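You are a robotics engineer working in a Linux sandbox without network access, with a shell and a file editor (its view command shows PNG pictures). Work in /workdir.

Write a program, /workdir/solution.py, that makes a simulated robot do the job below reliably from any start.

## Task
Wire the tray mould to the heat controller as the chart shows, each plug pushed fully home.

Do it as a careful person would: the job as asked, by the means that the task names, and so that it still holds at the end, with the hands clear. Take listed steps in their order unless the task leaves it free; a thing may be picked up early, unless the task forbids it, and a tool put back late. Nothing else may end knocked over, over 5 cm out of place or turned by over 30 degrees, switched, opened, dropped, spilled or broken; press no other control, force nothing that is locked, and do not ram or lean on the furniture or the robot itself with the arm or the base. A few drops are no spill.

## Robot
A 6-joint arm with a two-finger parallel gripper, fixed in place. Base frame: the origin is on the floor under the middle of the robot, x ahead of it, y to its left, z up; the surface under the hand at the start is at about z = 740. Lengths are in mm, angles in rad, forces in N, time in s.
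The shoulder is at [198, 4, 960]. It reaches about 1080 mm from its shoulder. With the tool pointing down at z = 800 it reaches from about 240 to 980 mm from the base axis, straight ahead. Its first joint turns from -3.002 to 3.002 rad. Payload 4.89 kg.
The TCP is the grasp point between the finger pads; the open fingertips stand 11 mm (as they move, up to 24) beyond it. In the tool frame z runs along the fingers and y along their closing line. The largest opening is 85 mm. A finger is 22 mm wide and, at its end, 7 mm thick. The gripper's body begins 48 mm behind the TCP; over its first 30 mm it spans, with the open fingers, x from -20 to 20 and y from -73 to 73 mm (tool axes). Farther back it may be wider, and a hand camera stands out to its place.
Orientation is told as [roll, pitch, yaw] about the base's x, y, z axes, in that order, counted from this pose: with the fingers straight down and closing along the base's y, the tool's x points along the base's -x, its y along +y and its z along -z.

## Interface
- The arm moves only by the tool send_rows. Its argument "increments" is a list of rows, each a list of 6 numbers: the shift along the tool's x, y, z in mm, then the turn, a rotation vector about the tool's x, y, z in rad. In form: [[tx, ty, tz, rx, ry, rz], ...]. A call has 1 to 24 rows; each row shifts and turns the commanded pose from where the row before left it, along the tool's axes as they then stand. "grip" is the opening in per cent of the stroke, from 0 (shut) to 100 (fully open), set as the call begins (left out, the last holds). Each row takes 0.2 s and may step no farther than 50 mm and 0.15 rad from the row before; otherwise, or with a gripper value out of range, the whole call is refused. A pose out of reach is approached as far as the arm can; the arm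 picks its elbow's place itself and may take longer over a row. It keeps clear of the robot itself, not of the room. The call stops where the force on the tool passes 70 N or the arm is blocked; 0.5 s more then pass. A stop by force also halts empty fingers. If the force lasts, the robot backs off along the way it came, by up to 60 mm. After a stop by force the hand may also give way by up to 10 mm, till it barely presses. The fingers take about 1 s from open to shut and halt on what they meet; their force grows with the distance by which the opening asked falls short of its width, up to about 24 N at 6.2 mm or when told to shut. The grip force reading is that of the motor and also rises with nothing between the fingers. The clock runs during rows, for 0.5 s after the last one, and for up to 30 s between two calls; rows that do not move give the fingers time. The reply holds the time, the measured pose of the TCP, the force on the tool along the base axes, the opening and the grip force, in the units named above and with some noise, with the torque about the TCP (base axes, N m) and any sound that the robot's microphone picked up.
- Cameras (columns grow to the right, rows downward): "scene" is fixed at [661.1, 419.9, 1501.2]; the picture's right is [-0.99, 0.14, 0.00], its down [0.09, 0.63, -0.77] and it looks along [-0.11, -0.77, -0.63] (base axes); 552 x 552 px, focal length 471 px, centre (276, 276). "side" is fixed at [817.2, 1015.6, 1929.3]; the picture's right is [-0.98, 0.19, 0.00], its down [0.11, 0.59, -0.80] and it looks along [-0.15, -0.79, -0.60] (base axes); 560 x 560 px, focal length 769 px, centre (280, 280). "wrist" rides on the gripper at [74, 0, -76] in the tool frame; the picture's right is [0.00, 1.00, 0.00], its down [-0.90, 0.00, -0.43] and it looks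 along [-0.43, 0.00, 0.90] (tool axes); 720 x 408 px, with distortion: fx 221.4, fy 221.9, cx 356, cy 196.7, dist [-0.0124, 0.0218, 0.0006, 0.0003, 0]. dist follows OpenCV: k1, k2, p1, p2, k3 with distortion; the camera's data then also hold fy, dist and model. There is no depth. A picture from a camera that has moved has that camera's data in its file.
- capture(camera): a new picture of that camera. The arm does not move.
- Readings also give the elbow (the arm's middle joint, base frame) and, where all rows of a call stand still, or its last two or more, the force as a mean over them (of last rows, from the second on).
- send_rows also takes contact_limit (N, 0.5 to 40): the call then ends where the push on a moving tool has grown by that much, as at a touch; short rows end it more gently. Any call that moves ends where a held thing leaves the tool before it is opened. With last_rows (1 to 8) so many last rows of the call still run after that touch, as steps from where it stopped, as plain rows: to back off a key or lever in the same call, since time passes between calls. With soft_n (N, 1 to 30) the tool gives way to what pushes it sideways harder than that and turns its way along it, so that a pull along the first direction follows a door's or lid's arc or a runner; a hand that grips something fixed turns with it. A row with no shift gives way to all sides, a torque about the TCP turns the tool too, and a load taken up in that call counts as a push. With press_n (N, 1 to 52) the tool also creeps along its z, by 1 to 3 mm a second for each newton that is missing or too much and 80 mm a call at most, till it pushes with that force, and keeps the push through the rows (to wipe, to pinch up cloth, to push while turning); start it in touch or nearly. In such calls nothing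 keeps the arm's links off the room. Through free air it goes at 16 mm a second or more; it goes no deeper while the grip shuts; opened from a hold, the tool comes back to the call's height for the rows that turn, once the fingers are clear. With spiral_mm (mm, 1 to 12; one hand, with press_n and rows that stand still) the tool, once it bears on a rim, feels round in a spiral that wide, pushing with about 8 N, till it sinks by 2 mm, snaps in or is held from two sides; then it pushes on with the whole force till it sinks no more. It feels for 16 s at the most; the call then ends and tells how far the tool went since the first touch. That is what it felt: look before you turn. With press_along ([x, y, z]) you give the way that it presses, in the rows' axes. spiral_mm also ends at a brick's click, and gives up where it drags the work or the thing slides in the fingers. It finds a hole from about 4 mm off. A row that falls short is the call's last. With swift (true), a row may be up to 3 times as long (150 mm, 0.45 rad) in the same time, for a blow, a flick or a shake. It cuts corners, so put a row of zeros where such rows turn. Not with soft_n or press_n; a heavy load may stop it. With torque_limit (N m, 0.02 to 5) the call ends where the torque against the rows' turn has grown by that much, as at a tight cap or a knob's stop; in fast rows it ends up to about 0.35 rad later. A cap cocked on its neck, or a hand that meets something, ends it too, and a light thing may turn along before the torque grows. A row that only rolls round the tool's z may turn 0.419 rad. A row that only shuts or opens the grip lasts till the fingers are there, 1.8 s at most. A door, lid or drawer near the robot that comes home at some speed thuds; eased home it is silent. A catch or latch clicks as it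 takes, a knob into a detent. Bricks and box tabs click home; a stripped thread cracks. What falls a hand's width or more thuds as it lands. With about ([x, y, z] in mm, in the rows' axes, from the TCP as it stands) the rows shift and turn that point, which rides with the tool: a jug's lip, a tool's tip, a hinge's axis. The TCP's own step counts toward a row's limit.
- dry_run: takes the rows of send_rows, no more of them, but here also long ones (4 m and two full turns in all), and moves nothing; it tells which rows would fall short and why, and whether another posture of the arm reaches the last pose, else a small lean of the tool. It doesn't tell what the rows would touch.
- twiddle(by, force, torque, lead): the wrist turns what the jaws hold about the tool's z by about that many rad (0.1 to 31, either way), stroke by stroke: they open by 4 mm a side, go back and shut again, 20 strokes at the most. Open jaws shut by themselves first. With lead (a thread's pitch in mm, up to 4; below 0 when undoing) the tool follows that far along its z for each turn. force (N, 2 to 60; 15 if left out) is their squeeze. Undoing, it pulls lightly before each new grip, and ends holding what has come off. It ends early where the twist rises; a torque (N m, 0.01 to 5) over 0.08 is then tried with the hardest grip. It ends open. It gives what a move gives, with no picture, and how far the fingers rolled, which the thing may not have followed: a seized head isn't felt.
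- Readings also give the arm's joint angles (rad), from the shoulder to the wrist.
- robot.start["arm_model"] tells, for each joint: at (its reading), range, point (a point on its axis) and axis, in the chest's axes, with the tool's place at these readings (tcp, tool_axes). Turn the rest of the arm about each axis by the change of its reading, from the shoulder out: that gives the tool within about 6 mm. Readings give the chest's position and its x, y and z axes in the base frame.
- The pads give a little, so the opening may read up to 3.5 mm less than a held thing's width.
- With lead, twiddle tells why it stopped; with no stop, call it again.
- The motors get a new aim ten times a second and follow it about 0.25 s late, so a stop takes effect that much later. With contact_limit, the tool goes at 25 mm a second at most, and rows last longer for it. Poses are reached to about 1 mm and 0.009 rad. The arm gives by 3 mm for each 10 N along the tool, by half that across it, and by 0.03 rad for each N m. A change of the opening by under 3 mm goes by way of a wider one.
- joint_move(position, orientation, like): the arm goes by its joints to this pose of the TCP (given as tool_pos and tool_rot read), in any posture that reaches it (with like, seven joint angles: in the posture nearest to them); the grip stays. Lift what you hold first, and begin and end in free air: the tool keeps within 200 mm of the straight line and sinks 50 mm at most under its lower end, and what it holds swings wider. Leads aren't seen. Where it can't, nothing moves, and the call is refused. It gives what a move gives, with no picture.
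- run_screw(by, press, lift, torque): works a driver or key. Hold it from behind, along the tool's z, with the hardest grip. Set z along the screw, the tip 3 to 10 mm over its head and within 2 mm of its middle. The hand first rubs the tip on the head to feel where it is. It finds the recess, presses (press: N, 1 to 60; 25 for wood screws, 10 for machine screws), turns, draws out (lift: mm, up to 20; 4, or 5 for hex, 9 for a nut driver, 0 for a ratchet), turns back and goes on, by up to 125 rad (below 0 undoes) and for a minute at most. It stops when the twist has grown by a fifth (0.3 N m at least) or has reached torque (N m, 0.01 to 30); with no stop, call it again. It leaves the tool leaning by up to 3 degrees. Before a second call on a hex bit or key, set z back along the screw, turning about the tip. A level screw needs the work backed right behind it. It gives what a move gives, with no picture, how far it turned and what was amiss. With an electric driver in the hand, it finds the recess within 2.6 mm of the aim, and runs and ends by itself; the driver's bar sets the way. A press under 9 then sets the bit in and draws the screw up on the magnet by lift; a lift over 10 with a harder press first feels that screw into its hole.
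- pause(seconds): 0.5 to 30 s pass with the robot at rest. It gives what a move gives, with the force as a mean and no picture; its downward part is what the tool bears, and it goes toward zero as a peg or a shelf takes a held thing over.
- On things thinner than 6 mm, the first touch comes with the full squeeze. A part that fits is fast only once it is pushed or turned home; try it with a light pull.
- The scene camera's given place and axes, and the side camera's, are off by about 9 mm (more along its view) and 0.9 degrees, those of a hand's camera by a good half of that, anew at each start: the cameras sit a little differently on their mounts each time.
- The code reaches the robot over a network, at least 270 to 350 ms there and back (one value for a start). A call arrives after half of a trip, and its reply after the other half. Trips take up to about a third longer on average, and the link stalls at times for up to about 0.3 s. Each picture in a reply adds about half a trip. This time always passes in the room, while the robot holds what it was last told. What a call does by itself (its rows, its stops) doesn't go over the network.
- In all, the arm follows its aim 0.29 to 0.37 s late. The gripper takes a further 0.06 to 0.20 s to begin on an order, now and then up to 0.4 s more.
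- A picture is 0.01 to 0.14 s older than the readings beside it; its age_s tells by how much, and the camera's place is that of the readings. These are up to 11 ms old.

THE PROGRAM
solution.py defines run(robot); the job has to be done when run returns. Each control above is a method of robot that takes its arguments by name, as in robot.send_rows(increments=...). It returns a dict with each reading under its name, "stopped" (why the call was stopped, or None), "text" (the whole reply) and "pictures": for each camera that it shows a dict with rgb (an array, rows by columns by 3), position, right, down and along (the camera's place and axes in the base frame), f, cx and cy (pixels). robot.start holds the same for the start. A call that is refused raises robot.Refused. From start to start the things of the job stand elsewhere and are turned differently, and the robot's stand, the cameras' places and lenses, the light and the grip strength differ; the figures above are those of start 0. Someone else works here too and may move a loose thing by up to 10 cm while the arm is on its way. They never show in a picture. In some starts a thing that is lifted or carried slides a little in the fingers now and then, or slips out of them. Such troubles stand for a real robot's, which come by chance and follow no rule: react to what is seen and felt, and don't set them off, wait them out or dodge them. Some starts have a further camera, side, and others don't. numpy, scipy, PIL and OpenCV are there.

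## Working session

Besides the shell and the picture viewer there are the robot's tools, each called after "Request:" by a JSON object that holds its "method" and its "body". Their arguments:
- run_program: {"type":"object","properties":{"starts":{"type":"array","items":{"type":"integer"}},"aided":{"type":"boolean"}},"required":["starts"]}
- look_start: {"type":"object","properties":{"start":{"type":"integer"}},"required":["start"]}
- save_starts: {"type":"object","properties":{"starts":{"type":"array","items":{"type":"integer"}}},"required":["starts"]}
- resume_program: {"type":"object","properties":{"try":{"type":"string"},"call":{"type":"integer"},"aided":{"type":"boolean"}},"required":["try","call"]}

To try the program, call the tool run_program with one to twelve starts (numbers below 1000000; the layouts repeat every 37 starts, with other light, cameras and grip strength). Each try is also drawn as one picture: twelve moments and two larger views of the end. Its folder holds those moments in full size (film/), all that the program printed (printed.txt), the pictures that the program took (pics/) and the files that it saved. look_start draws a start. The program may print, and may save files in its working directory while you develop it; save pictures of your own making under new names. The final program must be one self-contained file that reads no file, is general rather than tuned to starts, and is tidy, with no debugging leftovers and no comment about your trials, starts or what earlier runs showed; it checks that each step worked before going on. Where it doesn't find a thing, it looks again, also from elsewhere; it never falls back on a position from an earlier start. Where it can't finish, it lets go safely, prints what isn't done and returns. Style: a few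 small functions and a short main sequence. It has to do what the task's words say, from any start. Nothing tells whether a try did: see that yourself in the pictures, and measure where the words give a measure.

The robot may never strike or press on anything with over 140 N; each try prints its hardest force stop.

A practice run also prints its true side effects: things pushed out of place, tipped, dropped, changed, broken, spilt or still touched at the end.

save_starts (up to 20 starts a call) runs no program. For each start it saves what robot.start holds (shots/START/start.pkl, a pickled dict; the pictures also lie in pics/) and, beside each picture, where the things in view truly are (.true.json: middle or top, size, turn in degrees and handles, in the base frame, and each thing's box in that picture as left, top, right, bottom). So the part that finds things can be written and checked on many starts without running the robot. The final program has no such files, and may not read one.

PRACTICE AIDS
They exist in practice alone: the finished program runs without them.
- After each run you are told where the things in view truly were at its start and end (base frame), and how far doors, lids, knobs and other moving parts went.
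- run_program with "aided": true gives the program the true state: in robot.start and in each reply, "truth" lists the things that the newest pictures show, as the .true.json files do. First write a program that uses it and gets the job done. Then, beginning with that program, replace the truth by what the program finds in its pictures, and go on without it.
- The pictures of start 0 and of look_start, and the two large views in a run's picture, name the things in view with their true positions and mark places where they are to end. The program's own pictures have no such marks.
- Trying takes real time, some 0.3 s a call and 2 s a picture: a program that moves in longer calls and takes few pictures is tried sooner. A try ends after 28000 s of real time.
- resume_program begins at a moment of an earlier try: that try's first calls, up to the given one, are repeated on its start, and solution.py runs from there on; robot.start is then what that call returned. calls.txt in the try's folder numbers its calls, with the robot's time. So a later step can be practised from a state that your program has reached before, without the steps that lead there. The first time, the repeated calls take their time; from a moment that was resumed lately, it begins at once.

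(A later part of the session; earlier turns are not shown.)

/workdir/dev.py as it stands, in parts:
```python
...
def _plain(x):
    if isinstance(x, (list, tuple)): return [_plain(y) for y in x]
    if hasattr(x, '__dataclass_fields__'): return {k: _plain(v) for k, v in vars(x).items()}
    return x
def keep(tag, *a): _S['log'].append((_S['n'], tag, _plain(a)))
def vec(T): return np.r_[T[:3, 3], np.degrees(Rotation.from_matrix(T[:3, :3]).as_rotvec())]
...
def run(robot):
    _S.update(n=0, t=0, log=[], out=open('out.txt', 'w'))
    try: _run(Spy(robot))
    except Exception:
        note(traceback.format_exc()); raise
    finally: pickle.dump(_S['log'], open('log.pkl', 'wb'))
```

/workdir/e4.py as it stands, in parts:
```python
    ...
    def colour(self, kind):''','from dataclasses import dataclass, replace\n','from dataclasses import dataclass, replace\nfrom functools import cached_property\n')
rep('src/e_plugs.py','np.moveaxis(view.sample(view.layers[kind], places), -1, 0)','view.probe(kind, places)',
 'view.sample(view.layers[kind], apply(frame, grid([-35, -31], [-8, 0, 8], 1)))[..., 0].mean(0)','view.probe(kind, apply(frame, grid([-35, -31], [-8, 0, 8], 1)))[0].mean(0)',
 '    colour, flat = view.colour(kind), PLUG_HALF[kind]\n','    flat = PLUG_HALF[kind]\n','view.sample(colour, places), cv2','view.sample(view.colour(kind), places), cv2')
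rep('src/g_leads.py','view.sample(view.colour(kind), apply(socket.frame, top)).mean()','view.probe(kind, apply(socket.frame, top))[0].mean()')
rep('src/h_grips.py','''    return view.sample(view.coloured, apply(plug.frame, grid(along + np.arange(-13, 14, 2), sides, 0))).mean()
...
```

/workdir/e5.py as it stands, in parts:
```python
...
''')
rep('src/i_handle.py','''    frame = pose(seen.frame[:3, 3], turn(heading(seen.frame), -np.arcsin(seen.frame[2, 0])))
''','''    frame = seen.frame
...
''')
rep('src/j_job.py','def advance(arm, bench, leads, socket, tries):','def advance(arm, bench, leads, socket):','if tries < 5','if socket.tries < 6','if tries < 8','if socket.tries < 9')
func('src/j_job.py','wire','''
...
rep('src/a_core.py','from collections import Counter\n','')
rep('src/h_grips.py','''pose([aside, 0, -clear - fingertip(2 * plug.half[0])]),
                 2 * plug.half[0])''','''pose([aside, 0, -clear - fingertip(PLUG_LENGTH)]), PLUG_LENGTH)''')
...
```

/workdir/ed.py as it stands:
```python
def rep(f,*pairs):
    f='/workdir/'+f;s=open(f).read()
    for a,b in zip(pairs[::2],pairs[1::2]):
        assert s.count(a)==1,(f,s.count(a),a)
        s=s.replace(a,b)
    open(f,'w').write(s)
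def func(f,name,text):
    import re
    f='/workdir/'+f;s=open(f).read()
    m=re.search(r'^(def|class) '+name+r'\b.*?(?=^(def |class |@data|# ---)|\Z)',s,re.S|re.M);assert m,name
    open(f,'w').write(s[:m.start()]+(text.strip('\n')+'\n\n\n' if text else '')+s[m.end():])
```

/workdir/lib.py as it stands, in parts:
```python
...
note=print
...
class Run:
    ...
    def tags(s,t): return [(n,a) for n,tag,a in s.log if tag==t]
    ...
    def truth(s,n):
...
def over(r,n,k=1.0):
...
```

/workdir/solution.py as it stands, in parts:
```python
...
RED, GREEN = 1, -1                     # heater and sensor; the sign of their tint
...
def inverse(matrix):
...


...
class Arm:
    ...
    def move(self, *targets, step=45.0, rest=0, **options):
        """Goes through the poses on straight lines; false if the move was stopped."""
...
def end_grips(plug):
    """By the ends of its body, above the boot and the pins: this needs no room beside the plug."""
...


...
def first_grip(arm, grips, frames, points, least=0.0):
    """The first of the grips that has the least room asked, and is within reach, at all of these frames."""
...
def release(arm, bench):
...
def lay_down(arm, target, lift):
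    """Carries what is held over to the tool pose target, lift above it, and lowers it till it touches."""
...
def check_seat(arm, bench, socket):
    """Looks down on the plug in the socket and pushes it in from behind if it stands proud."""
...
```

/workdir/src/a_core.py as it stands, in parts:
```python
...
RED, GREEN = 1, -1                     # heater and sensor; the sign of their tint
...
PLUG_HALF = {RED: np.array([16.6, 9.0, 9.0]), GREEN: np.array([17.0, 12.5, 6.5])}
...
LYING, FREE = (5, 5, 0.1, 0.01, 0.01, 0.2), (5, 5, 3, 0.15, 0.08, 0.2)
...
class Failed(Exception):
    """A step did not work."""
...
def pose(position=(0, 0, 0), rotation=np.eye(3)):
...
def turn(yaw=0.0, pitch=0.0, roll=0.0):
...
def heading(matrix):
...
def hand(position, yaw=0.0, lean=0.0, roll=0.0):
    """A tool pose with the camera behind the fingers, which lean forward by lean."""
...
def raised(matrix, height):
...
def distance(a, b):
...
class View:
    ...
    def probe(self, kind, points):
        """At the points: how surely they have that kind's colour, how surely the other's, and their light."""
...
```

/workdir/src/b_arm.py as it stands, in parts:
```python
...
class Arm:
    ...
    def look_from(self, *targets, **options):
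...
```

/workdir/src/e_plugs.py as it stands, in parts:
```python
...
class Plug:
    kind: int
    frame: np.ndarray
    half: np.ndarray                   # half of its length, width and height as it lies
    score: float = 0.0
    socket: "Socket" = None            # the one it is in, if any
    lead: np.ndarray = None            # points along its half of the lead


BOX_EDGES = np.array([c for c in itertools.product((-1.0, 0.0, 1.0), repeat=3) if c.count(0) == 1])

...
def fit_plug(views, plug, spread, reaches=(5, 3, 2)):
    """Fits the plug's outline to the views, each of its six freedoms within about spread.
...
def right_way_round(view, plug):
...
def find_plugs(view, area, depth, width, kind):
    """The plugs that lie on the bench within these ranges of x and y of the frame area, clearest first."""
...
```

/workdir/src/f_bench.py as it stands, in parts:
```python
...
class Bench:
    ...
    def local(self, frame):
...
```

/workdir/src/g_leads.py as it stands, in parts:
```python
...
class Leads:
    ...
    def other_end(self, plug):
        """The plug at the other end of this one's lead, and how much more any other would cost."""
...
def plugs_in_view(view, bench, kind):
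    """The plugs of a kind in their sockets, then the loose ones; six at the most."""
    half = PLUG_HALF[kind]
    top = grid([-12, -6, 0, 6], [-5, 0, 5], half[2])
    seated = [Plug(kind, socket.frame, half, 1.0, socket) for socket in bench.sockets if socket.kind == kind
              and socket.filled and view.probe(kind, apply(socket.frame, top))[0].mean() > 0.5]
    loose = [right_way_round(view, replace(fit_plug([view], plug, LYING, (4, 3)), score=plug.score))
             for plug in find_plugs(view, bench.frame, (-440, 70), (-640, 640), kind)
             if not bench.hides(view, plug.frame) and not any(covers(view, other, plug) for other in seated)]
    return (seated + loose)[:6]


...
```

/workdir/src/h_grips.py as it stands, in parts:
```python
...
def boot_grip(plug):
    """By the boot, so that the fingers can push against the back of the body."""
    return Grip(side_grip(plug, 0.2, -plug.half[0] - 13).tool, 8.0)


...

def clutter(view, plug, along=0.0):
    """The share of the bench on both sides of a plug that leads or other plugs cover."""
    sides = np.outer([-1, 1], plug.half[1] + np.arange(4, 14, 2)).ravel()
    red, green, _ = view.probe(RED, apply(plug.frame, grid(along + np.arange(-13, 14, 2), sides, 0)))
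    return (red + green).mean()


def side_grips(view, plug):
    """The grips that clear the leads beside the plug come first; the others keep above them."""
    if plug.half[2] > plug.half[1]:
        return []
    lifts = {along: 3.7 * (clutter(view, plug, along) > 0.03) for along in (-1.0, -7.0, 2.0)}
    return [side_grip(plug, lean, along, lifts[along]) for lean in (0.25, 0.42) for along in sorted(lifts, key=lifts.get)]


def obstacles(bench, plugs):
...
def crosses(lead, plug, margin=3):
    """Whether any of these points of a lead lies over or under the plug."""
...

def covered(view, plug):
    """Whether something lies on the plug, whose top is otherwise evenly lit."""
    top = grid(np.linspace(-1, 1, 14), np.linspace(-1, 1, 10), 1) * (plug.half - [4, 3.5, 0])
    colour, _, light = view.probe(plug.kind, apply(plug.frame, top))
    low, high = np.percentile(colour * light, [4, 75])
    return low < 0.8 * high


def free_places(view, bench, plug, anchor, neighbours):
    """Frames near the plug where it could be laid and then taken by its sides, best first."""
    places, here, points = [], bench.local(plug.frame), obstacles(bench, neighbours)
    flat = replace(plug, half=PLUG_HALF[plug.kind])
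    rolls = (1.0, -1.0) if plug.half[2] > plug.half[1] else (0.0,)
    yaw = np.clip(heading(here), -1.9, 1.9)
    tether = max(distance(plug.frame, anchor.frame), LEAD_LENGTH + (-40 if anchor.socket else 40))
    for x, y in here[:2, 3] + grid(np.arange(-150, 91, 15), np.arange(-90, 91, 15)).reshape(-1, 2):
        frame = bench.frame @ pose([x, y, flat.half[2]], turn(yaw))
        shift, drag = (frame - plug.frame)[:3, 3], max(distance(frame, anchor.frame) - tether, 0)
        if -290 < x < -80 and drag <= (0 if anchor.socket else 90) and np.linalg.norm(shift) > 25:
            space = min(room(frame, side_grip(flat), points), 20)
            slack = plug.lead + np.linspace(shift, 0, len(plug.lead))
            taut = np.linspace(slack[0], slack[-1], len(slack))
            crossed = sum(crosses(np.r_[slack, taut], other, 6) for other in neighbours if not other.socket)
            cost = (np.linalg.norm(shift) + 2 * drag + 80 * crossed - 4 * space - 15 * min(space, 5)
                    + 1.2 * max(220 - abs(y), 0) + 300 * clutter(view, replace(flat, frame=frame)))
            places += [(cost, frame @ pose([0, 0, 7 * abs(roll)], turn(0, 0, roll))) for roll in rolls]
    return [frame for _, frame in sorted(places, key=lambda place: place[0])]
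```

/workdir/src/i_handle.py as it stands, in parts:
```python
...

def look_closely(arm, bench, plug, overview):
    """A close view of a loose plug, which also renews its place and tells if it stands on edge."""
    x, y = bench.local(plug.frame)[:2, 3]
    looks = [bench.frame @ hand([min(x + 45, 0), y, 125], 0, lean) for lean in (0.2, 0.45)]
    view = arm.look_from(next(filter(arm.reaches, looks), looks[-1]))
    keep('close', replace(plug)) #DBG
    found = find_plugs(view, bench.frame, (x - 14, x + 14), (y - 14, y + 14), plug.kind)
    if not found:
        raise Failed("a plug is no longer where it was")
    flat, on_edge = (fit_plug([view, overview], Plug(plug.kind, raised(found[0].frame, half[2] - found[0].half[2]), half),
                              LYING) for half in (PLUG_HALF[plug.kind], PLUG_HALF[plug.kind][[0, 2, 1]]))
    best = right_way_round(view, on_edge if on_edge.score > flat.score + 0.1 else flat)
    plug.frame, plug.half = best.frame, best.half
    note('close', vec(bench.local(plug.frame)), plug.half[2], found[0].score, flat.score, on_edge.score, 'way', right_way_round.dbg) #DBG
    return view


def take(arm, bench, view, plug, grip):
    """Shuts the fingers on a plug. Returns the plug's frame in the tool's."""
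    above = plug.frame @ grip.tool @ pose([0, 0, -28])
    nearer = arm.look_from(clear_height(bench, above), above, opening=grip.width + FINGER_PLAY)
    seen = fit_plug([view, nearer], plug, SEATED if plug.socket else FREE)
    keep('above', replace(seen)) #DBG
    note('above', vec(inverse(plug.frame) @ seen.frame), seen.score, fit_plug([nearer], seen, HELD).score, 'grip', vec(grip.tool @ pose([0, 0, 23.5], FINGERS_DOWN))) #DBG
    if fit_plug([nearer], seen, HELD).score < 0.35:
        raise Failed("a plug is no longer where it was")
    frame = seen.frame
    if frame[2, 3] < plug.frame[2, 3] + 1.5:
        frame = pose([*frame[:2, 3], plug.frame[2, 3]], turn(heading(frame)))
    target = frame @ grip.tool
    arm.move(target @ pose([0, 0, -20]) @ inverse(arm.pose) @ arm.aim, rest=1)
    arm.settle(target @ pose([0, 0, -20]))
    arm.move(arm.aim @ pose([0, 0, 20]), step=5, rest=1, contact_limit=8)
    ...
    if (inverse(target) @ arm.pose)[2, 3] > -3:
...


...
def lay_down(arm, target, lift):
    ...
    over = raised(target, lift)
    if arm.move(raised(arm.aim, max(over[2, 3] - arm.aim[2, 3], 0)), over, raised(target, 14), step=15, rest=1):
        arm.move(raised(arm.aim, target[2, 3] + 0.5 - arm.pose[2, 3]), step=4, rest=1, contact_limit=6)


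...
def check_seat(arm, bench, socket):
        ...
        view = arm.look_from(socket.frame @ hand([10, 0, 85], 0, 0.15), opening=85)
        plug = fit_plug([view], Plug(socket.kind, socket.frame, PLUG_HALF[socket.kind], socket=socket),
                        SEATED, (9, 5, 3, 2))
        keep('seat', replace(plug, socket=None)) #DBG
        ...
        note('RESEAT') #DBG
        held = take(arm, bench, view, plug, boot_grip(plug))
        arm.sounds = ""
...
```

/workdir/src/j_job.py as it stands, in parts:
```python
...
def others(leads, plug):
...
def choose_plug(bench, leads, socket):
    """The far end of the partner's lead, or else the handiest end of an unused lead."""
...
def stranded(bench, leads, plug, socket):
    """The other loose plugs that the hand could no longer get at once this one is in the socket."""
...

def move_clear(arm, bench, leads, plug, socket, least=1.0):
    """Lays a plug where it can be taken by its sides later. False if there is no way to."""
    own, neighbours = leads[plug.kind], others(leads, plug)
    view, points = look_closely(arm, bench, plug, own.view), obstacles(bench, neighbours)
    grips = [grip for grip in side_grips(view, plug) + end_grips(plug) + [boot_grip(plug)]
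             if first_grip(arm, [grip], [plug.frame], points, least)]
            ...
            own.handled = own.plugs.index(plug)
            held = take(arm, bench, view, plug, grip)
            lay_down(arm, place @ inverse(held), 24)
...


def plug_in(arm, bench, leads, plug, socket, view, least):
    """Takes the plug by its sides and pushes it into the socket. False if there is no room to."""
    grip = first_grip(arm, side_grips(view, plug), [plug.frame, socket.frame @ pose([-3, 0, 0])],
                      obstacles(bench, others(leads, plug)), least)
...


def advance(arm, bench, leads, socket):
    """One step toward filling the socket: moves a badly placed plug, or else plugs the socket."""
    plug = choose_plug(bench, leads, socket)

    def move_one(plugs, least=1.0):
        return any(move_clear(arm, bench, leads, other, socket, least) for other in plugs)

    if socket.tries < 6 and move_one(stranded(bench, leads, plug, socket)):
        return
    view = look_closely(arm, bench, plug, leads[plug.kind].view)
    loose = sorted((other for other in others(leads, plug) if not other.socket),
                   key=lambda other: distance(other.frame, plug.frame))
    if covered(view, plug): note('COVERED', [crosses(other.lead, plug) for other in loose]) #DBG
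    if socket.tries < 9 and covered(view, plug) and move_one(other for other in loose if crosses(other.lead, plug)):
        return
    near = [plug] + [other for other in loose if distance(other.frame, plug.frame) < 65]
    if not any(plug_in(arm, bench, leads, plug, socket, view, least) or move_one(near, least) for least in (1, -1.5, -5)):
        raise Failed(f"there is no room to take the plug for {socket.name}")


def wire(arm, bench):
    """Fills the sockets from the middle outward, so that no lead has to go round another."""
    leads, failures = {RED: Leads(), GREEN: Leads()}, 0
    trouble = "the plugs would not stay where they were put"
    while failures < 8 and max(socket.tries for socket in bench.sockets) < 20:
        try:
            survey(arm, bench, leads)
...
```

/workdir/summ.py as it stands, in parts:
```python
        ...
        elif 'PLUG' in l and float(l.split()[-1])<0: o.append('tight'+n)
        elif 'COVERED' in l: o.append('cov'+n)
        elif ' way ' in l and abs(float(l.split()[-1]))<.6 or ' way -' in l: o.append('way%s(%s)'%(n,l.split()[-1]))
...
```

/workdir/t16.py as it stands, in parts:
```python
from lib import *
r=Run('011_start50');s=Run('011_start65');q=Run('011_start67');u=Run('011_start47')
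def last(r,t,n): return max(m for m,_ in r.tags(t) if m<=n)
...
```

View /workdir/v/a.png

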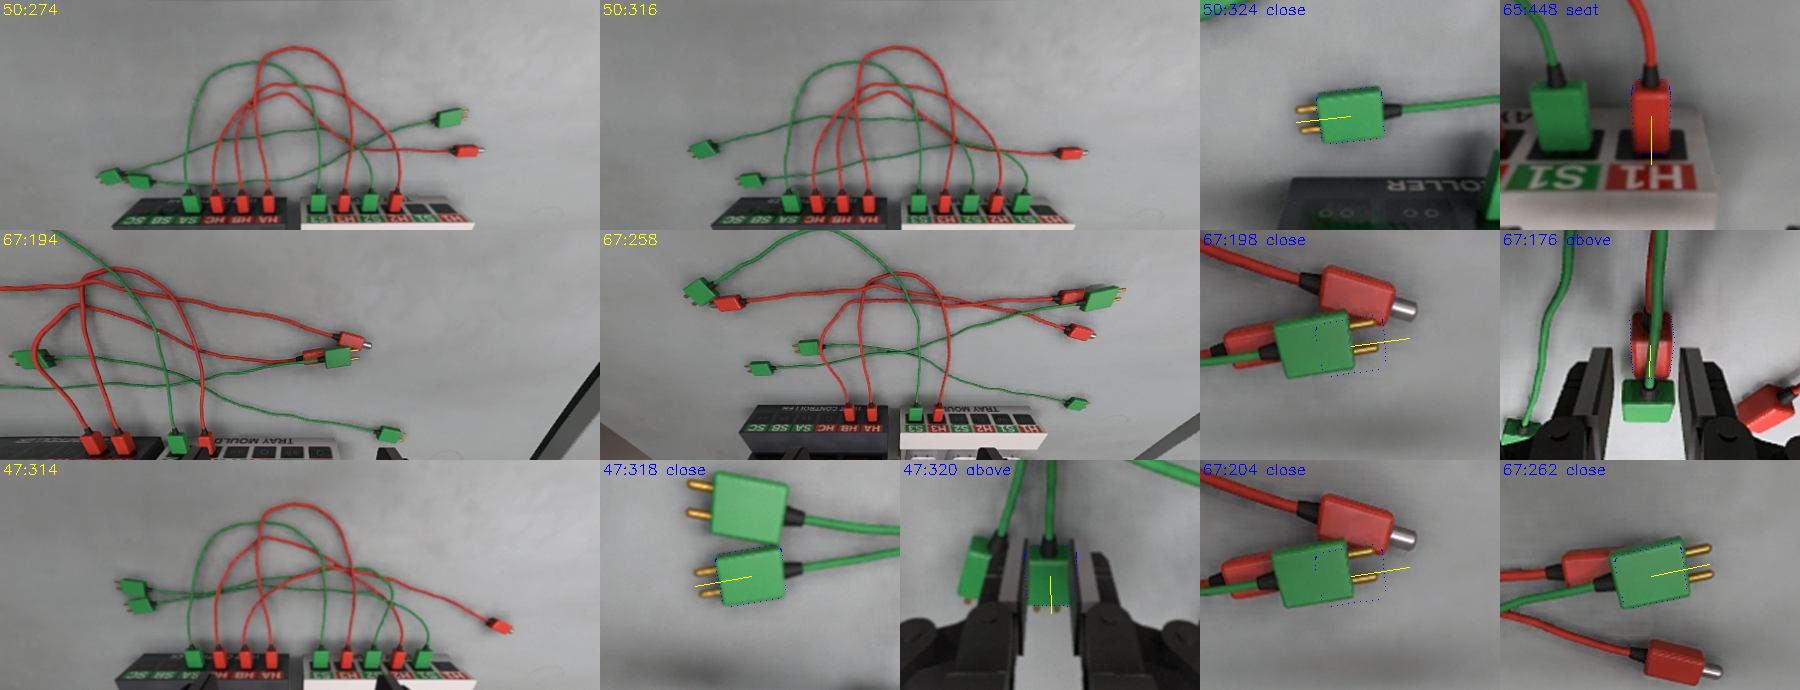

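```bash
cd /workdir && cat > pair.py <<'E'
import glob,sys,numpy as np
M=[];N=0
for f in sorted(glob.glob('runs/'+sys.argv[1]+'/out.txt')):
    for l in open(f):
        w=l.split()
        if 'pairing' in l:
            N+=1
            if float(w[6])==0:
                if float(w[9])<15: print('first',f[5:-8],l.strip())
            elif w[5]!=w[8]: print(f[5:-8],l.strip())
        if 'MARGIN' in l: M.append(float(w[-1]))
print(N,len(M),sorted(M)[:15])
E
python pair.py '0[01][901]_*'; grep "=====\|MOVE\|close" runs/011_start50/out.txt | sed -n '/S1/,/SB/p' | head -20
```

```text
009_start15 [183 337] pairing 1 kept 8 1.01 traced 7 34.87 min score 0.64
009_start15 [327 598] pairing 1 kept 2 10.14 traced 1 1.24 min score 0.96
009_start15 [355 647] pairing 1 kept 2 9.83 traced 1 1.3 min score 0.95
009_start15 [369 675] pairing 1 kept 2 9.5 traced 1 1.15 min score 0.92
009_start15 [383 702] pairing 1 kept 2 9.21 traced 1 1.0 min score 0.94
009_start15 [397 728] pairing 1 kept 2 8.96 traced 1 0.56 min score 0.95
009_start15 [412 756] pairing 1 kept 2 8.82 traced 1 1.07 min score 0.95
009_start31 [316 610] pairing 1 kept 1 10.21 traced 2 0.89 min score 0.75
011_start48 [142 261] pairing 1 kept 0 10.8 traced 6 0.33 min score 0.85
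011_start48 [168 311] pairing 1 kept 0 17.37 traced 6 0.46 min score 0.84
011_start48 [193 360] pairing 1 kept 1 11.44 traced 9 0.43 min score 0.84
011_start48 [208 388] pairing 1 kept 1 12.91 traced 9 0.16 min score 0.83
011_start48 [259 484] pairing 1 kept 2 16.01 traced 12 0.34 min score 0.96
011_start48 [274 514] pairing 1 kept 2 17.05 traced 12 0.45 min score 0.95
011_start48 [292 547] pairing 1 kept 2 16.94 traced 12 0.33 min score 0.93
011_start48 [318 597] pairing 1 kept 2 16.86 traced 12 0.84 min score 0.95
011_start48 [363 682] pairing 1 kept 2 16.65 traced 12 0.93 min score 0.96
011_start65 [306 582] pairing -1 kept 3 15.98 traced 6 0.39 min score 0.89
909 189 [4.79, 5.85, 7.0, 7.13, 8.81, 8.87, 9.99, 10.14, 10.74, 11.44, 11.45, 11.49, 11.85, 12.34, 12.67]
[242 464] ===== S1
[244 471] close [-51.7 286.9   9.   -0.2  -0.1  80.9] 9.0 1.0 0.99 0.99 way 2.0
[244 471] MOVE from [-51.7 286.9] to [-96.7 286.9] width 34.0 least 1.0
[256 493] ===== S1
[258 499] close [ -39.1 -275.6    6.5   -0.    -0.   -95.9] 6.5 0.87 0.91 0.6 way 1.72
[260 504] close [-30.  269.2   6.5   0.   -0.   88.9] 6.5 0.99 0.97 0.54 way 2.98
[262 506] close [-30.1 269.2   6.5   0.   -0.   88.7] 6.5 1.0 0.97 0.53 way 2.95
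[262 506] MOVE from [-30.1 269.2] to [-150.1  239.2] width 34.0 least 1
[274 530] ===== S1
[276 536] close [ -39.  -275.4    6.5   -0.    -0.   -96. ] 6.5 0.91 0.9 0.53 way 1.8
[278 540] close [-148.8  244.6    6.5   -0.    -0.   100.4] 6.5 1.0 0.98 0.49 way 2.89
[298 580] ===== SB
```

```bash
cd /workdir && cp -r src src_011 && cat > e6.py <<'E'
from ed import *
rep('src/e_plugs.py','''    lead: np.ndarray = None            # points along its half of the lead
''','''    lead: np.ndarray = None            # points along its half of the lead
    overview: View = None              # the view of the whole bench that it was found in
    close_view: View = None
''')
rep('src/g_leads.py','score=plug.score))','score=plug.score, overview=view))')
func('src/i_handle.py','look_closely','''
def postures(view, bench, plug):
    """Fits of a plug to a close view and its overview: lying flat, on edge or on top of something."""
    flat, sight = PLUG_HALF[plug.kind], plug.overview.pose[:3, 3] - plug.frame[:3, 3]
    for half, height, doubt in ((flat, 0, 0.0), (flat[[0, 2, 1]], 0, 0.1), (flat, 7, 0.15), (flat, 15, 0.15)):
        x, y = bench.local(pose(sight * height / sight[2]) @ plug.frame)[:2, 3]
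        for found in find_plugs(view, raised(bench.frame, height), (x - 14, x + 14), (y - 14, y + 14), plug.kind)[:1]:
            guess = Plug(plug.kind, raised(found.frame, half[2] - found.half[2]), half)
            fit = fit_plug([view, plug.overview], guess, FREE if height else LYING)
            yield replace(fit, score=fit.score - doubt)


def look_closely(arm, bench, plug):
    """Gives a loose plug its close view, and from that a better place."""
    if plug.close_view:
        return
    x, y = bench.local(plug.frame)[:2, 3]
    looks = [bench.frame @ hand([min(x + 45, 0), y, 125], 0, lean) for lean in (0.2, 0.45)]
    view = arm.look_from(next(filter(arm.reaches, looks), looks[-1]))
    keep('close', replace(plug)) #DBG
    best = max(postures(view, bench, plug), key=lambda fit: fit.score, default=None)
    if not best:
        raise Failed("a plug is no longer where it was")
    plug.frame, plug.half, plug.close_view = right_way_round(view, best).frame, best.half, view
    note('close', vec(bench.local(plug.frame)), plug.half[2], best.score, 'way', right_way_round.dbg) #DBG
''')
rep('src/i_handle.py','def take(arm, bench, view, plug, grip):','def take(arm, bench, plug, grip):','fit_plug([view, nearer], plug,','fit_plug([plug.close_view, nearer], plug,',
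'''    if frame[2, 3] < plug.frame[2, 3] + 1.5:
        frame = pose([*frame[:2, 3], plug.frame[2, 3]], turn(heading(frame)))
''','''    if bench.local(frame)[2, 3] < plug.half[2] + 1.5:
        frame = pose([*frame[:2, 3], bench.frame[2, 3] + plug.half[2]], turn(heading(frame)))
''','max(over[2, 3] - arm.aim[2, 3], 0)','max(over[2, 3] - arm.aim[2, 3], 12)',
'''Plug(socket.kind, socket.frame, PLUG_HALF[socket.kind], socket=socket),
''','''Plug(socket.kind, socket.frame, PLUG_HALF[socket.kind], socket=socket, close_view=view),
''','take(arm, bench, view, plug, boot_grip(plug))','take(arm, bench, plug, boot_grip(plug))')
rep('src/h_grips.py','-plug.half[0] - 13).tool, 8.0)','-plug.half[0] - 13).tool, 5.0)',
'def clutter(view, plug, along=0.0):','def clutter(plug, along=0.0):','red, green, _ = view.probe(RED','red, green, _ = plug.close_view.probe(RED',
'def side_grips(view, plug):','def side_grips(plug):','clutter(view, plug, along)','clutter(plug, along)',
'def covered(view, plug):','def covered(plug):','colour, _, light = view.probe','colour, _, light = plug.close_view.probe',
'def free_places(view, bench,','def free_places(bench,','clutter(view, replace','clutter(replace','drag <= (0 if anchor.socket else 90)','drag < (30 if anchor.socket else 90)')
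rep('src/j_job.py','def move_clear(arm, bench, leads, plug, socket, least=1.0):','def move_clear(arm, bench, leads, plug, socket, least):',
'''    view, points = look_closely(arm, bench, plug, own.view), obstacles(bench, neighbours)
''','''    points = obstacles(bench, neighbours)
    look_closely(arm, bench, plug)
''','side_grips(view, plug) + end','side_grips(plug) + end','free_places(view, bench','free_places(bench','            held = take(arm, bench, view, plug, grip)','            held = take(arm, bench, plug, grip)',
'def plug_in(arm, bench, leads, plug, socket, view, least):','def plug_in(arm, bench, leads, plug, socket, least):','side_grips(view, plug), [','side_grips(plug), [','take(arm, bench, view, plug, grip)','take(arm, bench, plug, grip)')
func('src/j_job.py','advance','''
def advance(arm, bench, leads, socket):
    """One step toward filling the socket: moves a badly placed plug, or else plugs the socket."""
    wanted = choose_plug(bench, leads, socket)
    sure = leads[socket.kind].other_end(wanted)[1] > 5 or socket.tries > 3
    if not sure: note('UNSURE', leads[socket.kind].other_end(wanted)[1]) #DBG

    def move_one(plugs, least):
        return any(move_clear(arm, bench, leads, plug, None if plug is wanted else socket, least) for plug in plugs)

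    for plug in [*stranded(bench, leads, wanted, socket), wanted] if socket.tries < 6 else [wanted]:
        look_closely(arm, bench, plug)
        loose = sorted((other for other in others(leads, plug) if not other.socket),
                       key=lambda other: distance(other.frame, plug.frame))
        on_top = [other for other in loose if crosses(np.r_[other.lead, [other.frame[:3, 3]]], plug)]
        beside = [other for other in loose if distance(other.frame, plug.frame) < 65]
        if covered(plug): note('COVERED', len(on_top)) #DBG
        if socket.tries < 9 and covered(plug) and move_one(on_top, 0):
            return
        for least in (1, -1.5, -5) if plug is wanted else (1, -1.5):
            if plug is wanted and (sure or least < 0) and plug_in(arm, bench, leads, plug, socket, least):
                return
            if move_one([plug, *beside], least):
                return
    raise Failed(f"there is no room to take the plug for {socket.name}")
''')
rep('dev.py',"for k, v in vars(x).items()}","for k, v in vars(x).items() if 'view' not in k}")
rep('summ.py',"{8:'mB'","{8:'mB',5:'mB'","        elif 'COVERED'","        elif 'UNSURE' in l: o.append('unsure'+n)\n        elif 'COVERED'")
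E
python e6.py; sh build.sh; cat > t21.py <<'E'
from lib import *
import multiprocessing as mp
def job(name):
    r=Run(name);out=[]
    for n,a in r.tags('close')[:30]:
        m=max(k for k,_ in r.tags('over') if k<n);O=[k for k,_ in r.tags('over')]
        if m-2 in O and name!='011_start67': continue
        if m-2 in O:
            c=[k for k in O if m-9<k<=m];p0=Plug(**a[0])
            m=min(c,key=lambda k:min([distance(q.frame,p0.frame) for q in plugs_in_view(r.view(k),r.bench,p0.kind)]+[99]))
        v=r.view(n);p=Plug(**a[0]);p.overview=r.view(m);t0=time.process_time()
        F=list(postures(v,r.bench,p));t=time.process_time()-t0
        if not F: out.append((name,n,'none'));continue
        b=max(F,key=lambda f:f.score);T=min(r.truth(n),key=lambda t:distance(t.frame,b.frame));e=(r.bench.local(b.frame)-r.bench.local(T.frame))[:3,3]
        if b is not F[0] or 3.5<np.linalg.norm(e)<20: out.append((name,n,F.index(b),np.array([f.score for f in F]),r.bench.local(b.frame)[2,3].round(1),e if np.linalg.norm(e)<20 else None,round(t,2)))
    return out
for o in mp.Pool(2).map(job,[os.path.basename(d) for d in sorted(glob.glob('runs/011_*'))]+['009_start31','010_start45']):
    for x in o: print(*x)
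E
python t21.py
```

```text
011_start67 170 2 [0.52 0.26 0.82 0.82] 21.1 None 0.29
011_start67 172 2 [0.5  0.33 0.82 0.82] 21.4 None 0.29
011_start67 204 3 [0.44 0.2  0.81 0.83] 24.6 None 0.27
011_start67 230 2 [0.43 0.31 0.83 0.83] 21.8 None 0.28
011_start67 232 2 [0.53 0.41 0.85 0.85] 22.0 None 0.31
011_start67 234 0 [0.74 0.64 0.55 0.44] 9.0 [ 0.62 -4.72  0.2 ] 0.16
011_start67 260 3 [0.38 0.22 0.81 0.82] 24.8 None 0.25
011_start67 262 2 [0.6  0.38 0.85 0.85] 23.6 None 0.36
009_start31 274 2 [0.82 0.72 0.84 0.84] 10.5 [1.09 0.3  1.6 ] 0.15
009_start31 318 3 [0.78 0.68 0.74 0.8 ] 12.5 [ 0.51 -0.18  1.59] 0.14
```

```bash
cd /workdir && cat > hooks.py <<'E'

import os
_start = int(os.getcwd().split('start')[-1]) if 'start' in os.getcwd() else 0
_push, _advance, _side, _end = push_home, advance, side_grips, end_grips
def push_home(arm, socket, held):
    if arm.reading['gripper_width'] < 10: return _push(arm, socket, held)
    ahead = socket.frame[:3, 0]
    sunk = (inverse(socket.frame) @ arm.pose @ held)[0, 3]
    arm.move(pose(ahead * (-4.5 - sunk)) @ arm.aim, step=2, rest=2)
    arm.move(opening=arm.reading['gripper_width'] + 7, rest=2)
    arm.move(pose(ahead * 5) @ arm.aim, step=2, rest=2)
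    return False
_step = [0]
def advance(arm, bench, leads, socket):
    global side_grips, end_grips
    _step[0] += 1
    if _step[0] in (1, 2):
        plug = choose_plug(bench, leads, bench.sockets[_step[0] - 1]); look_closely(arm, bench, plug)
        side_grips = end_grips = lambda p: []
        try: note('HOOK boot', move_clear(arm, bench, leads, plug, socket, 0))
        finally: side_grips, end_grips = _side, _end
    elif _step[0] == 3:
        plug = choose_plug(bench, leads, socket); look_closely(arm, bench, plug)
        pts = obstacles(bench, others(leads, plug))
        for roll in (1.15, -1.15):
            place = plug.frame @ pose([0, 0, 8], turn(0, 0, roll))
            grip = first_grip(arm, [g for g in end_grips(plug) if (place @ g.tool)[2, 2] < -0.7], [plug.frame, place], pts)
            if grip:
                leads[GREEN].handled = leads[GREEN].plugs.index(plug)
                held = take(arm, bench, plug, grip); lay_down(arm, place @ inverse(held), 24); note('HOOK edge'); break
    elif socket.name == 'H3':
        release(arm, bench)
        for s in bench.sockets[:2]: check_seat(arm, bench, s)
        socket.tries = 99
    else: _advance(arm, bench, leads, socket)
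E
cat src/*.py dev.py hooks.py > solution.py
```

```text
(no output)
```

Request:
{"method": "run_program", "body": {"starts": [45,43,48], "aided": true}}

```text
start 45: the program crashed; ended at 199 s after 104 calls; force stops 0; side effects: none; picture: runs/012_start45/film.png
truly, at the start (base frame, mm): heater lead middle [302.0, 469.0, 744.0]; heater plug middle [106.0, 662.0, 749.0], turned 45.0 degrees; heater plug middle [497.0, 276.0, 749.0], turned -135.0 degrees; sensor lead middle [247.0, 593.0, 743.0]; sensor plug middle [46.0, 780.0, 746.0], turned 47.0 degrees; sensor plug middle [438.0, 398.0, 746.0], turned -140.0 degrees; heater lead middle [325.0, 569.0, 744.0]; heater plug middle [128.0, 760.0, 749.0], turned 44.0 degrees; heater plug middle [515.0, 373.0, 749.0], turned -145.0 degrees; sensor lead middle [436.0, 559.0, 743.0]; sensor plug middle [222.0, 724.0, 746.0], turned 42.0 degrees; sensor plug middle [651.0, 392.0, 746.0], turned -136.0 degrees; heater lead middle [417.0, 556.0, 745.0]; heater plug middle [258.0, 774.0, 749.0], turned 46.0 degrees; heater plug middle [591.0, 351.0, 749.0], turned -129.0 degrees; sensor lead middle [430.0, 673.0, 743.0]
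truly, at the end (base frame, mm): heater lead middle [301.0, 468.0, 744.0]; heater plug middle [106.0, 662.0, 749.0], turned 45.0 degrees; heater plug middle [497.0, 276.0, 749.0], turned -135.0 degrees; sensor lead middle [335.0, 527.0, 750.0]; sensor plug middle [401.0, 715.0, 782.0], turned -44.0 degrees; sensor plug middle [489.0, 352.0, 746.0], turned -135.0 degrees; heater lead middle [325.0, 569.0, 744.0]; heater plug middle [128.0, 760.0, 749.0], turned 44.0 degrees; heater plug middle [515.0, 373.0, 749.0], turned -145.0 degrees; sensor lead middle [436.0, 559.0, 743.0]; sensor plug middle [222.0, 724.0, 746.0], turned 42.0 degrees; sensor plug middle [651.0, 392.0, 746.0], turned -136.0 degrees; heater lead middle [417.0, 556.0, 745.0]; heater plug middle [258.0, 774.0, 749.0], turned 46.0 degrees; heater plug middle [591.0, 351.0, 749.0], turned -129.0 degrees; sensor lead middle [430.0, 673.0, 743.0]
Traceback (most recent call last):
  File "solution.py", line 1233, in run
    try: _run(Spy(robot))
         ~~~~^^^^^^^^^^^^
  File "solution.py", line 1188, in run
    wire(arm, bench)
    ~~~~^^^^^^^^^^^^
  File "solution.py", line 1172, in wire
    advance(arm, bench, leads, socket)
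    ~~~~~~~^^^^^^^^^^^^^^^^^^^^^^^^^^^
  File "solution.py", line 1271, in advance
    else: _advance(arm, bench, leads, socket)
          ~~~~~~~~^^^^^^^^^^^^^^^^^^^^^^^^^^^
  File "solution.py", line 1151, in advance
    if plug is wanted and (sure or least < 0) and plug_in(arm, bench, leads, plug, socket, least):
                                                  ~~~~~~~^^^^^^^^^^^^^^^^^^^^^^^^^^^^^^^^^^^^^^^^
  File "solution.py", line 1128, in plug_in
    check_seat(arm, bench, socket)
    ~~~~~~~~~~^^^^^^^^^^^^^^^^^^^^
  File "solution.py", line 1040, in check_seat
    held = take(arm, bench, plug, boot_grip(plug))
  File "solution.py", line 931, in take
    keep('above', replace(seen)) #DBG
    ~~~~^^^^^^^^^^^^^^^^^^^^^^^^
  File "solution.py", line 1204, in keep
    def keep(tag, *a): _S['log'].append((_S['n'], tag, _plain(a)))
                                                       ~~~~~~^^^
  File "solution.py", line 1201, in _plain
    if isinstance(x, (list, tuple)): return [_plain(y) for y in x]
                                             ~~~~~~^^^
  File "solution.py", line 1202, in _plain
    if hasattr(x, '__dataclass_fields__'): return {k: _plain(v) for k, v in vars(x).items() if 'view' not in k}
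                                                      ~~~~~~^^^
  File "solution.py", line 1202, in _plain
    if hasattr(x, '__dataclass_fields__'): return {k: _plain(v) for k, v in vars(x).items() if 'view' not in k}
                                                      ~~~~~~^^^
  File "solution.py", line 1202, in _plain
    if hasattr(x, '__dataclass_fields__'): return {k: _plain(v) for k, v in vars(x).items() if 'view' not in k}
                                                      ~~~~~~^^^
RecursionError: maximum recursion depth exceeded

start 43: the program crashed; ended at 203 s after 111 calls; force stops 0; side effects: none; picture: runs/012_start43/film.png
truly, at the start (base frame, mm): heater lead middle [524.0, -341.0, 744.0]; heater plug middle [703.0, -133.0, 749.0], turned -41.0 degrees; heater plug middle [346.0, -549.0, 749.0], turned 139.0 degrees; sensor lead middle [614.0, -310.0, 743.0]; sensor plug middle [813.0, -122.0, 746.0], turned -47.0 degrees; sensor plug middle [415.0, -498.0, 746.0], turned 133.0 degrees; heater lead middle [568.0, -426.0, 744.0]; heater plug middle [748.0, -219.0, 749.0], turned -41.0 degrees; heater plug middle [388.0, -633.0, 749.0], turned 139.0 degrees; sensor lead middle [699.0, -390.0, 743.0]; sensor plug middle [905.0, -214.0, 746.0], turned -45.0 degrees; sensor plug middle [480.0, -552.0, 746.0], turned 129.0 degrees; heater lead middle [644.0, -478.0, 745.0]; heater plug middle [811.0, -265.0, 749.0], turned -29.0 degrees; heater plug middle [452.0, -672.0, 749.0], turned 139.0 degrees; sensor lead middle [612.0, -555.0, 743.0]
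truly, at the end (base frame, mm): heater lead middle [523.0, -340.0, 744.0]; heater plug middle [703.0, -133.0, 749.0], turned -41.0 degrees; heater plug middle [345.0, -549.0, 749.0], turned 139.0 degrees; sensor lead middle [538.0, -389.0, 753.0]; sensor plug middle [714.0, -470.0, 782.0], turned -135.0 degrees; sensor plug middle [383.0, -539.0, 746.0], turned 132.0 degrees; heater lead middle [568.0, -426.0, 744.0]; heater plug middle [748.0, -219.0, 749.0], turned -41.0 degrees; heater plug middle [388.0, -633.0, 749.0], turned 139.0 degrees; sensor lead middle [699.0, -390.0, 743.0]; sensor plug middle [905.0, -214.0, 746.0], turned -45.0 degrees; sensor plug middle [480.0, -552.0, 746.0], turned 129.0 degrees; heater lead middle [644.0, -478.0, 745.0]; heater plug middle [811.0, -265.0, 749.0], turned -29.0 degrees; heater plug middle [452.0, -672.0, 749.0], turned 139.0 degrees; sensor lead middle [612.0, -555.0, 743.0]
Traceback (most recent call last):
  File "solution.py", line 1233, in run
    try: _run(Spy(robot))
         ~~~~^^^^^^^^^^^^
  File "solution.py", line 1188, in run
    wire(arm, bench)
    ~~~~^^^^^^^^^^^^
  File "solution.py", line 1172, in wire
    advance(arm, bench, leads, socket)
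    ~~~~~~~^^^^^^^^^^^^^^^^^^^^^^^^^^^
  File "solution.py", line 1271, in advance
    else: _advance(arm, bench, leads, socket)
          ~~~~~~~~^^^^^^^^^^^^^^^^^^^^^^^^^^^
  File "solution.py", line 1151, in advance
    if plug is wanted and (sure or least < 0) and plug_in(arm, bench, leads, plug, socket, least):
                                                  ~~~~~~~^^^^^^^^^^^^^^^^^^^^^^^^^^^^^^^^^^^^^^^^
  File "solution.py", line 1128, in plug_in
    check_seat(arm, bench, socket)
    ~~~~~~~~~~^^^^^^^^^^^^^^^^^^^^
  File "solution.py", line 1040, in check_seat
    held = take(arm, bench, plug, boot_grip(plug))
  File "solution.py", line 931, in take
    keep('above', replace(seen)) #DBG
    ~~~~^^^^^^^^^^^^^^^^^^^^^^^^
  File "solution.py", line 1204, in keep
    def keep(tag, *a): _S['log'].append((_S['n'], tag, _plain(a)))
                                                       ~~~~~~^^^
  File "solution.py", line 1201, in _plain
    if isinstance(x, (list, tuple)): return [_plain(y) for y in x]
                                             ~~~~~~^^^
  File "solution.py", line 1202, in _plain
    if hasattr(x, '__dataclass_fields__'): return {k: _plain(v) for k, v in vars(x).items() if 'view' not in k}
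                                                      ~~~~~~^^^
  File "solution.py", line 1202, in _plain
    if hasattr(x, '__dataclass_fields__'): return {k: _plain(v) for k, v in vars(x).items() if 'view' not in k}
                                                      ~~~~~~^^^
  File "solution.py", line 1202, in _plain
    if hasattr(x, '__dataclass_fields__'): return {k: _plain(v) for k, v in vars(x).items() if 'view' not in k}
                                                      ~~~~~~^^^
RecursionError: maximum recursion depth exceeded

start 48: the program crashed; ended at 208 s after 110 calls; force stops 0; side effects: none; picture: runs/012_start48/film.png
truly, at the start (base frame, mm): heater lead middle [535.0, -184.0, 744.0]; heater plug middle [725.0, 14.0, 749.0], turned -44.0 degrees; heater plug middle [345.0, -382.0, 749.0], turned 136.0 degrees; sensor lead middle [598.0, -185.0, 743.0]; sensor plug middle [792.0, 8.0, 746.0], turned -45.0 degrees; sensor plug middle [404.0, -379.0, 746.0], turned 135.0 degrees; heater lead middle [569.0, -281.0, 744.0]; heater plug middle [750.0, -76.0, 749.0], turned -41.0 degrees; heater plug middle [387.0, -487.0, 749.0], turned 139.0 degrees; sensor lead middle [653.0, -241.0, 743.0]; sensor plug middle [847.0, -47.0, 746.0], turned -45.0 degrees; sensor plug middle [460.0, -434.0, 746.0], turned 135.0 degrees; heater lead middle [598.0, -339.0, 744.0]; heater plug middle [794.0, -147.0, 749.0], turned -46.0 degrees; heater plug middle [402.0, -531.0, 749.0], turned 134.0 degrees; sensor lead middle [699.0, -322.0, 743.0]
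truly, at the end (base frame, mm): heater lead middle [533.0, -182.0, 744.0]; heater plug middle [725.0, 14.0, 749.0], turned -44.0 degrees; heater plug middle [346.0, -383.0, 749.0], turned 137.0 degrees; sensor lead middle [549.0, -251.0, 750.0]; sensor plug middle [750.0, -294.0, 782.0], turned -135.0 degrees; sensor plug middle [374.0, -414.0, 746.0], turned 134.0 degrees; heater lead middle [569.0, -281.0, 744.0]; heater plug middle [750.0, -76.0, 749.0], turned -41.0 degrees; heater plug middle [387.0, -487.0, 749.0], turned 139.0 degrees; sensor lead middle [653.0, -241.0, 743.0]; sensor plug middle [847.0, -47.0, 746.0], turned -45.0 degrees; sensor plug middle [460.0, -434.0, 746.0], turned 135.0 degrees; heater lead middle [598.0, -339.0, 744.0]; heater plug middle [794.0, -147.0, 749.0], turned -46.0 degrees; heater plug middle [402.0, -531.0, 749.0], turned 134.0 degrees; sensor lead middle [699.0, -322.0, 743.0]
Traceback (most recent call last):
  File "solution.py", line 1233, in run
    try: _run(Spy(robot))
         ~~~~^^^^^^^^^^^^
  File "solution.py", line 1188, in run
    wire(arm, bench)
    ~~~~^^^^^^^^^^^^
  File "solution.py", line 1172, in wire
    advance(arm, bench, leads, socket)
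    ~~~~~~~^^^^^^^^^^^^^^^^^^^^^^^^^^^
  File "solution.py", line 1271, in advance
    else: _advance(arm, bench, leads, socket)
          ~~~~~~~~^^^^^^^^^^^^^^^^^^^^^^^^^^^
  File "solution.py", line 1151, in advance
    if plug is wanted and (sure or least < 0) and plug_in(arm, bench, leads, plug, socket, least):
                                                  ~~~~~~~^^^^^^^^^^^^^^^^^^^^^^^^^^^^^^^^^^^^^^^^
  File "solution.py", line 1128, in plug_in
    check_seat(arm, bench, socket)
    ~~~~~~~~~~^^^^^^^^^^^^^^^^^^^^
  File "solution.py", line 1040, in check_seat
    held = take(arm, bench, plug, boot_grip(plug))
  File "solution.py", line 931, in take
    keep('above', replace(seen)) #DBG
    ~~~~^^^^^^^^^^^^^^^^^^^^^^^^
  File "solution.py", line 1204, in keep
    def keep(tag, *a): _S['log'].append((_S['n'], tag, _plain(a)))
                                                       ~~~~~~^^^
  File "solution.py", line 1201, in _plain
    if isinstance(x, (list, tuple)): return [_plain(y) for y in x]
                                             ~~~~~~^^^
  File "solution.py", line 1202, in _plain
    if hasattr(x, '__dataclass_fields__'): return {k: _plain(v) for k, v in vars(x).items() if 'view' not in k}
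                                                      ~~~~~~^^^
  File "solution.py", line 1202, in _plain
    if hasattr(x, '__dataclass_fields__'): return {k: _plain(v) for k, v in vars(x).items() if 'view' not in k}
                                                      ~~~~~~^^^
  File "solution.py", line 1202, in _plain
    if hasattr(x, '__dataclass_fields__'): return {k: _plain(v) for k, v in vars(x).items() if 'view' not in k}
                                                      ~~~~~~^^^
RecursionError: maximum recursion depth exceeded
```

```bash
cd /workdir; python summ.py '012_*'; grep -v "pairing\|chart\|down\|=====" runs/012_start45/out.txt | cut -c1-150 | tail -n +3 | head -90
```

```text
012_start43 g45 snaps 0 S3 mB!40 mB!56 F65(is in the fingers' way) RESEAT107 RecursionError: maximum recursion depth exceeded
012_start45 g22 snaps 0 S3 mB!40 F45(is in the fingers' way) mB!51 F56(is in the fingers' way) RESEAT100 RecursionError: maximum recursion depth exceeded
012_start48 g28 snaps 0 S3 mB!42 F47(is in the fingers' way) mB!53 F62(is in the fingers' way) RESEAT106 RecursionError: maximum recursion depth exceeded
[40 71] close [-225.4  337.7    6.5   -0.    -0.1   92.2] 6.5 1.0 way 2.93
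[40 71] MOVE from [-225.4  337.7] to [-270.4  337.7] width 5.0 least 0
[42 76] above [ 0.3  0.  -0.4 -6.3 -1.  -1.8] 0.79 0.59 grip [-30.    0.   -2.8   0.  -11.5   0. ]
[45 82] shut 8.3 [0.0, 1.0, 0.4]
[45 82] FAILED something is in the fingers' way
[51 96] close [-263.1 -334.7    9.     0.    -0.   -89.9] 9.0 0.93 way 2.0
[51 96] MOVE from [-263.1 -334.7] to [-263.1 -304.7] width 5.0 least 0
[53 102] above [0.2 0.3 0.5 6.  1.1 2.3] 0.74 0.62 grip [-29.7   0.   -5.    0.  -11.5   0. ]
[56 108] shut 8.3 [-0.2, -0.6, -0.3]
[56 108] FAILED something is in the fingers' way
[62 122] close [-225.4  337.7    6.5   -0.    -0.1   92.6] 6.5 1.0 way 2.95
[64 126] above [ 0.1  0.3  1.1 -7.  -0.8  0.7] 1.0 1.0 grip [  0.   -3.    3.4  22.5  22.5 -88. ]
[69 134] shut 34.1 [-0.4, 0.9, 1.1]
[72 141] HOOK edge
[78 154] close [-211.2  342.4    6.5   -0.1   -0.    90.3] 6.5 1.0 way 2.98
[78 154] PLUG S3 1
[80 160] above [ 0.   0.3  0.1 -1.5 -0.4 -0.4] 1.0 1.0 grip [ -1.    0.   -2.3   0.  -14.3   0. ]
[83 165] shut 24.6 [0.1, 0.3, -0.3]
[87 172] held [ 0.7  0.2  0.1 -0.1 -1.4  0.3] 1.0 true [-0.5  0.2 -0. ] 90
[93 182] enter [-8.2 -0.3  0.   0.1  0.   0.1] [-4.1 -1.3  0.5]
[100 193] seat S3 [-6.8 -0. ] 0.8 true [-5.6 -0.2 -0.4] 90
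[100 193] RESEAT
[104 199] Traceback (most recent call last):
  File "solution.py", line 1233, in run
    try: _run(Spy(robot))
         ~~~~^^^^^^^^^^^^
  File "solution.py", line 1188, in run
    wire(arm, bench)
    ~~~~^^^^^^^^^^^^
  File "solution.py", line 1172, in wire
    advance(arm, bench, leads, socket)
    ~~~~~~~^^^^^^^^^^^^^^^^^^^^^^^^^^^
  File "solution.py", line 1271, in advance
    else: _advance(arm, bench, leads, socket)
          ~~~~~~~~^^^^^^^^^^^^^^^^^^^^^^^^^^^
  File "solution.py", line 1151, in advance
    if plug is wanted and (sure or least < 0) and plug_in(arm, bench, leads, plug, socket, least):
                                                  ~~~~~~~^^^^^^^^^^^^^^^^^^^^^^^^^^^^^^^^^^^^^^^^
  File "solution.py", line 1128, in plug_in
    check_seat(arm, bench, socket)
    ~~~~~~~~~~^^^^^^^^^^^^^^^^^^^^
  File "solution.py", line 1040, in check_seat
    held = take(arm, bench, plug, boot_grip(plug))
  File "solution.py", line 931, in take
    keep('above', replace(seen)) #DBG
    ~~~~^^^^^^^^^^^^^^^^^^^^^^^^
  File "solution.py", line 1204, in keep
    def keep(tag, *a): _S['log'].append((_S['n'], tag, _plain(a)))
                                                       ~~~~~~^^^
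  File "solution.py", line 1201, in _plain
    if isinstance(x, (list, tuple)): return [_plain(y) for y in x]
                                             ~~~~~~^^^
  File "solution.py", line 1202, in _plain
    if hasattr(x, '__dataclass_fields__'): return {k: _plain(v) for k, v in vars(x).items() if 'view' not in k}
                                                      ~~~~~~^^^
  File "solution.py", line 1202, in _plain
    if hasattr(x, '__dataclass_fields__'): return {k: _plain(v) for k, v in vars(x).items() if 'view' not in k}
                                                      ~~~~~~^^^
  File "solution.py", line 1202, in _plain
    if hasattr(x, '__dataclass_fields__'): return {k: _plain(v) for k, v in vars(x).items() if 'view' not in k}
                                                      ~~~~~~^^^
  [Previous line repeated 984 more times]
RecursionError: maximum recursion depth exceeded
```

```bash
cd /workdir && grep -h "shut\|FAILED\|HOOK\|seat\|close" runs/012_start4[38]/out.txt | cut -c1-100; cat > e7.py <<'E'
from ed import *
rep('src/h_grips.py','-plug.half[0] - 13).tool, 5.0)','-plug.half[0] - 13).tool, 8.3)')
rep('dev.py',"if 'view' not in k}","if 'view' not in k and k != 'partner'}","note(traceback.format_exc()); raise","note(traceback.format_exc()); print('CRASH')")
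rep('hooks.py','(1.15, -1.15)','(1.5, -1.5)','< -0.7]','< -0.5]')
E
python e7.py; cat src/*.py dev.py hooks.py > solution.py
```

```text
[40 70] close [-198.   357.8    6.5   -0.    -0.1   88.6] 6.5 1.0 way 3.0
[47 83] shut 2.6 [-1.0, -0.3, 4.0]
[50 88] HOOK boot True
[56 102] close [-226.9 -272.2    9.     0.1   -0.1  -84.8] 9.0 0.9 way 2.0
[65 118] shut 7.8 [0.7, 0.1, 0.9]
[65 118] FAILED something is in the fingers' way
[71 131] close [-244.   356.6    6.5    0.    -0.1   89.5] 6.5 1.0 way 2.99
[77 141] shut 33.7 [0.4, -0.6, 0.6]
[80 147] HOOK edge
[86 160] close [-249.6  358.1    6.5   -0.    -0.1   91.5] 6.5 1.0 way 2.95
[93 174] shut 24.9 [0.3, -0.1, 0.9]
[107 197] seat S3 [-6.2  0.5] 0.82 true [-5.7  0.4 -0.3] 91
    check_seat(arm, bench, socket)
  File "solution.py", line 1040, in check_seat
[42 74] close [-205.2  285.4    6.5   -0.1   -0.1   89.7] 6.5 1.0 way 3.0
[47 86] shut 8.3 [-0.8, -0.7, -1.0]
[47 86] FAILED something is in the fingers' way
[53 100] close [-245.9 -304.4    9.     0.     0.   -89.2] 9.0 0.9 way 2.0
[62 116] shut 7.9 [-0.9, -0.4, 0.1]
[62 116] FAILED something is in the fingers' way
[68 130] close [-206.1  285.2    6.5   -0.    -0.1   90.1] 6.5 1.0 way 3.0
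[74 141] shut 34.1 [0.2, -0.5, -0.4]
[77 147] HOOK edge
[83 160] close [-211.8  288.7    6.5   -0.    -0.1   89.6] 6.5 1.0 way 3.0
[92 177] shut 24.8 [-0.3, 0.3, -0.9]
[106 201] seat S3 [-4.5  0.3] 0.82 true [-6.5  0.2 -0.1] 90
    check_seat(arm, bench, socket)
  File "solution.py", line 1040, in check_seat
```

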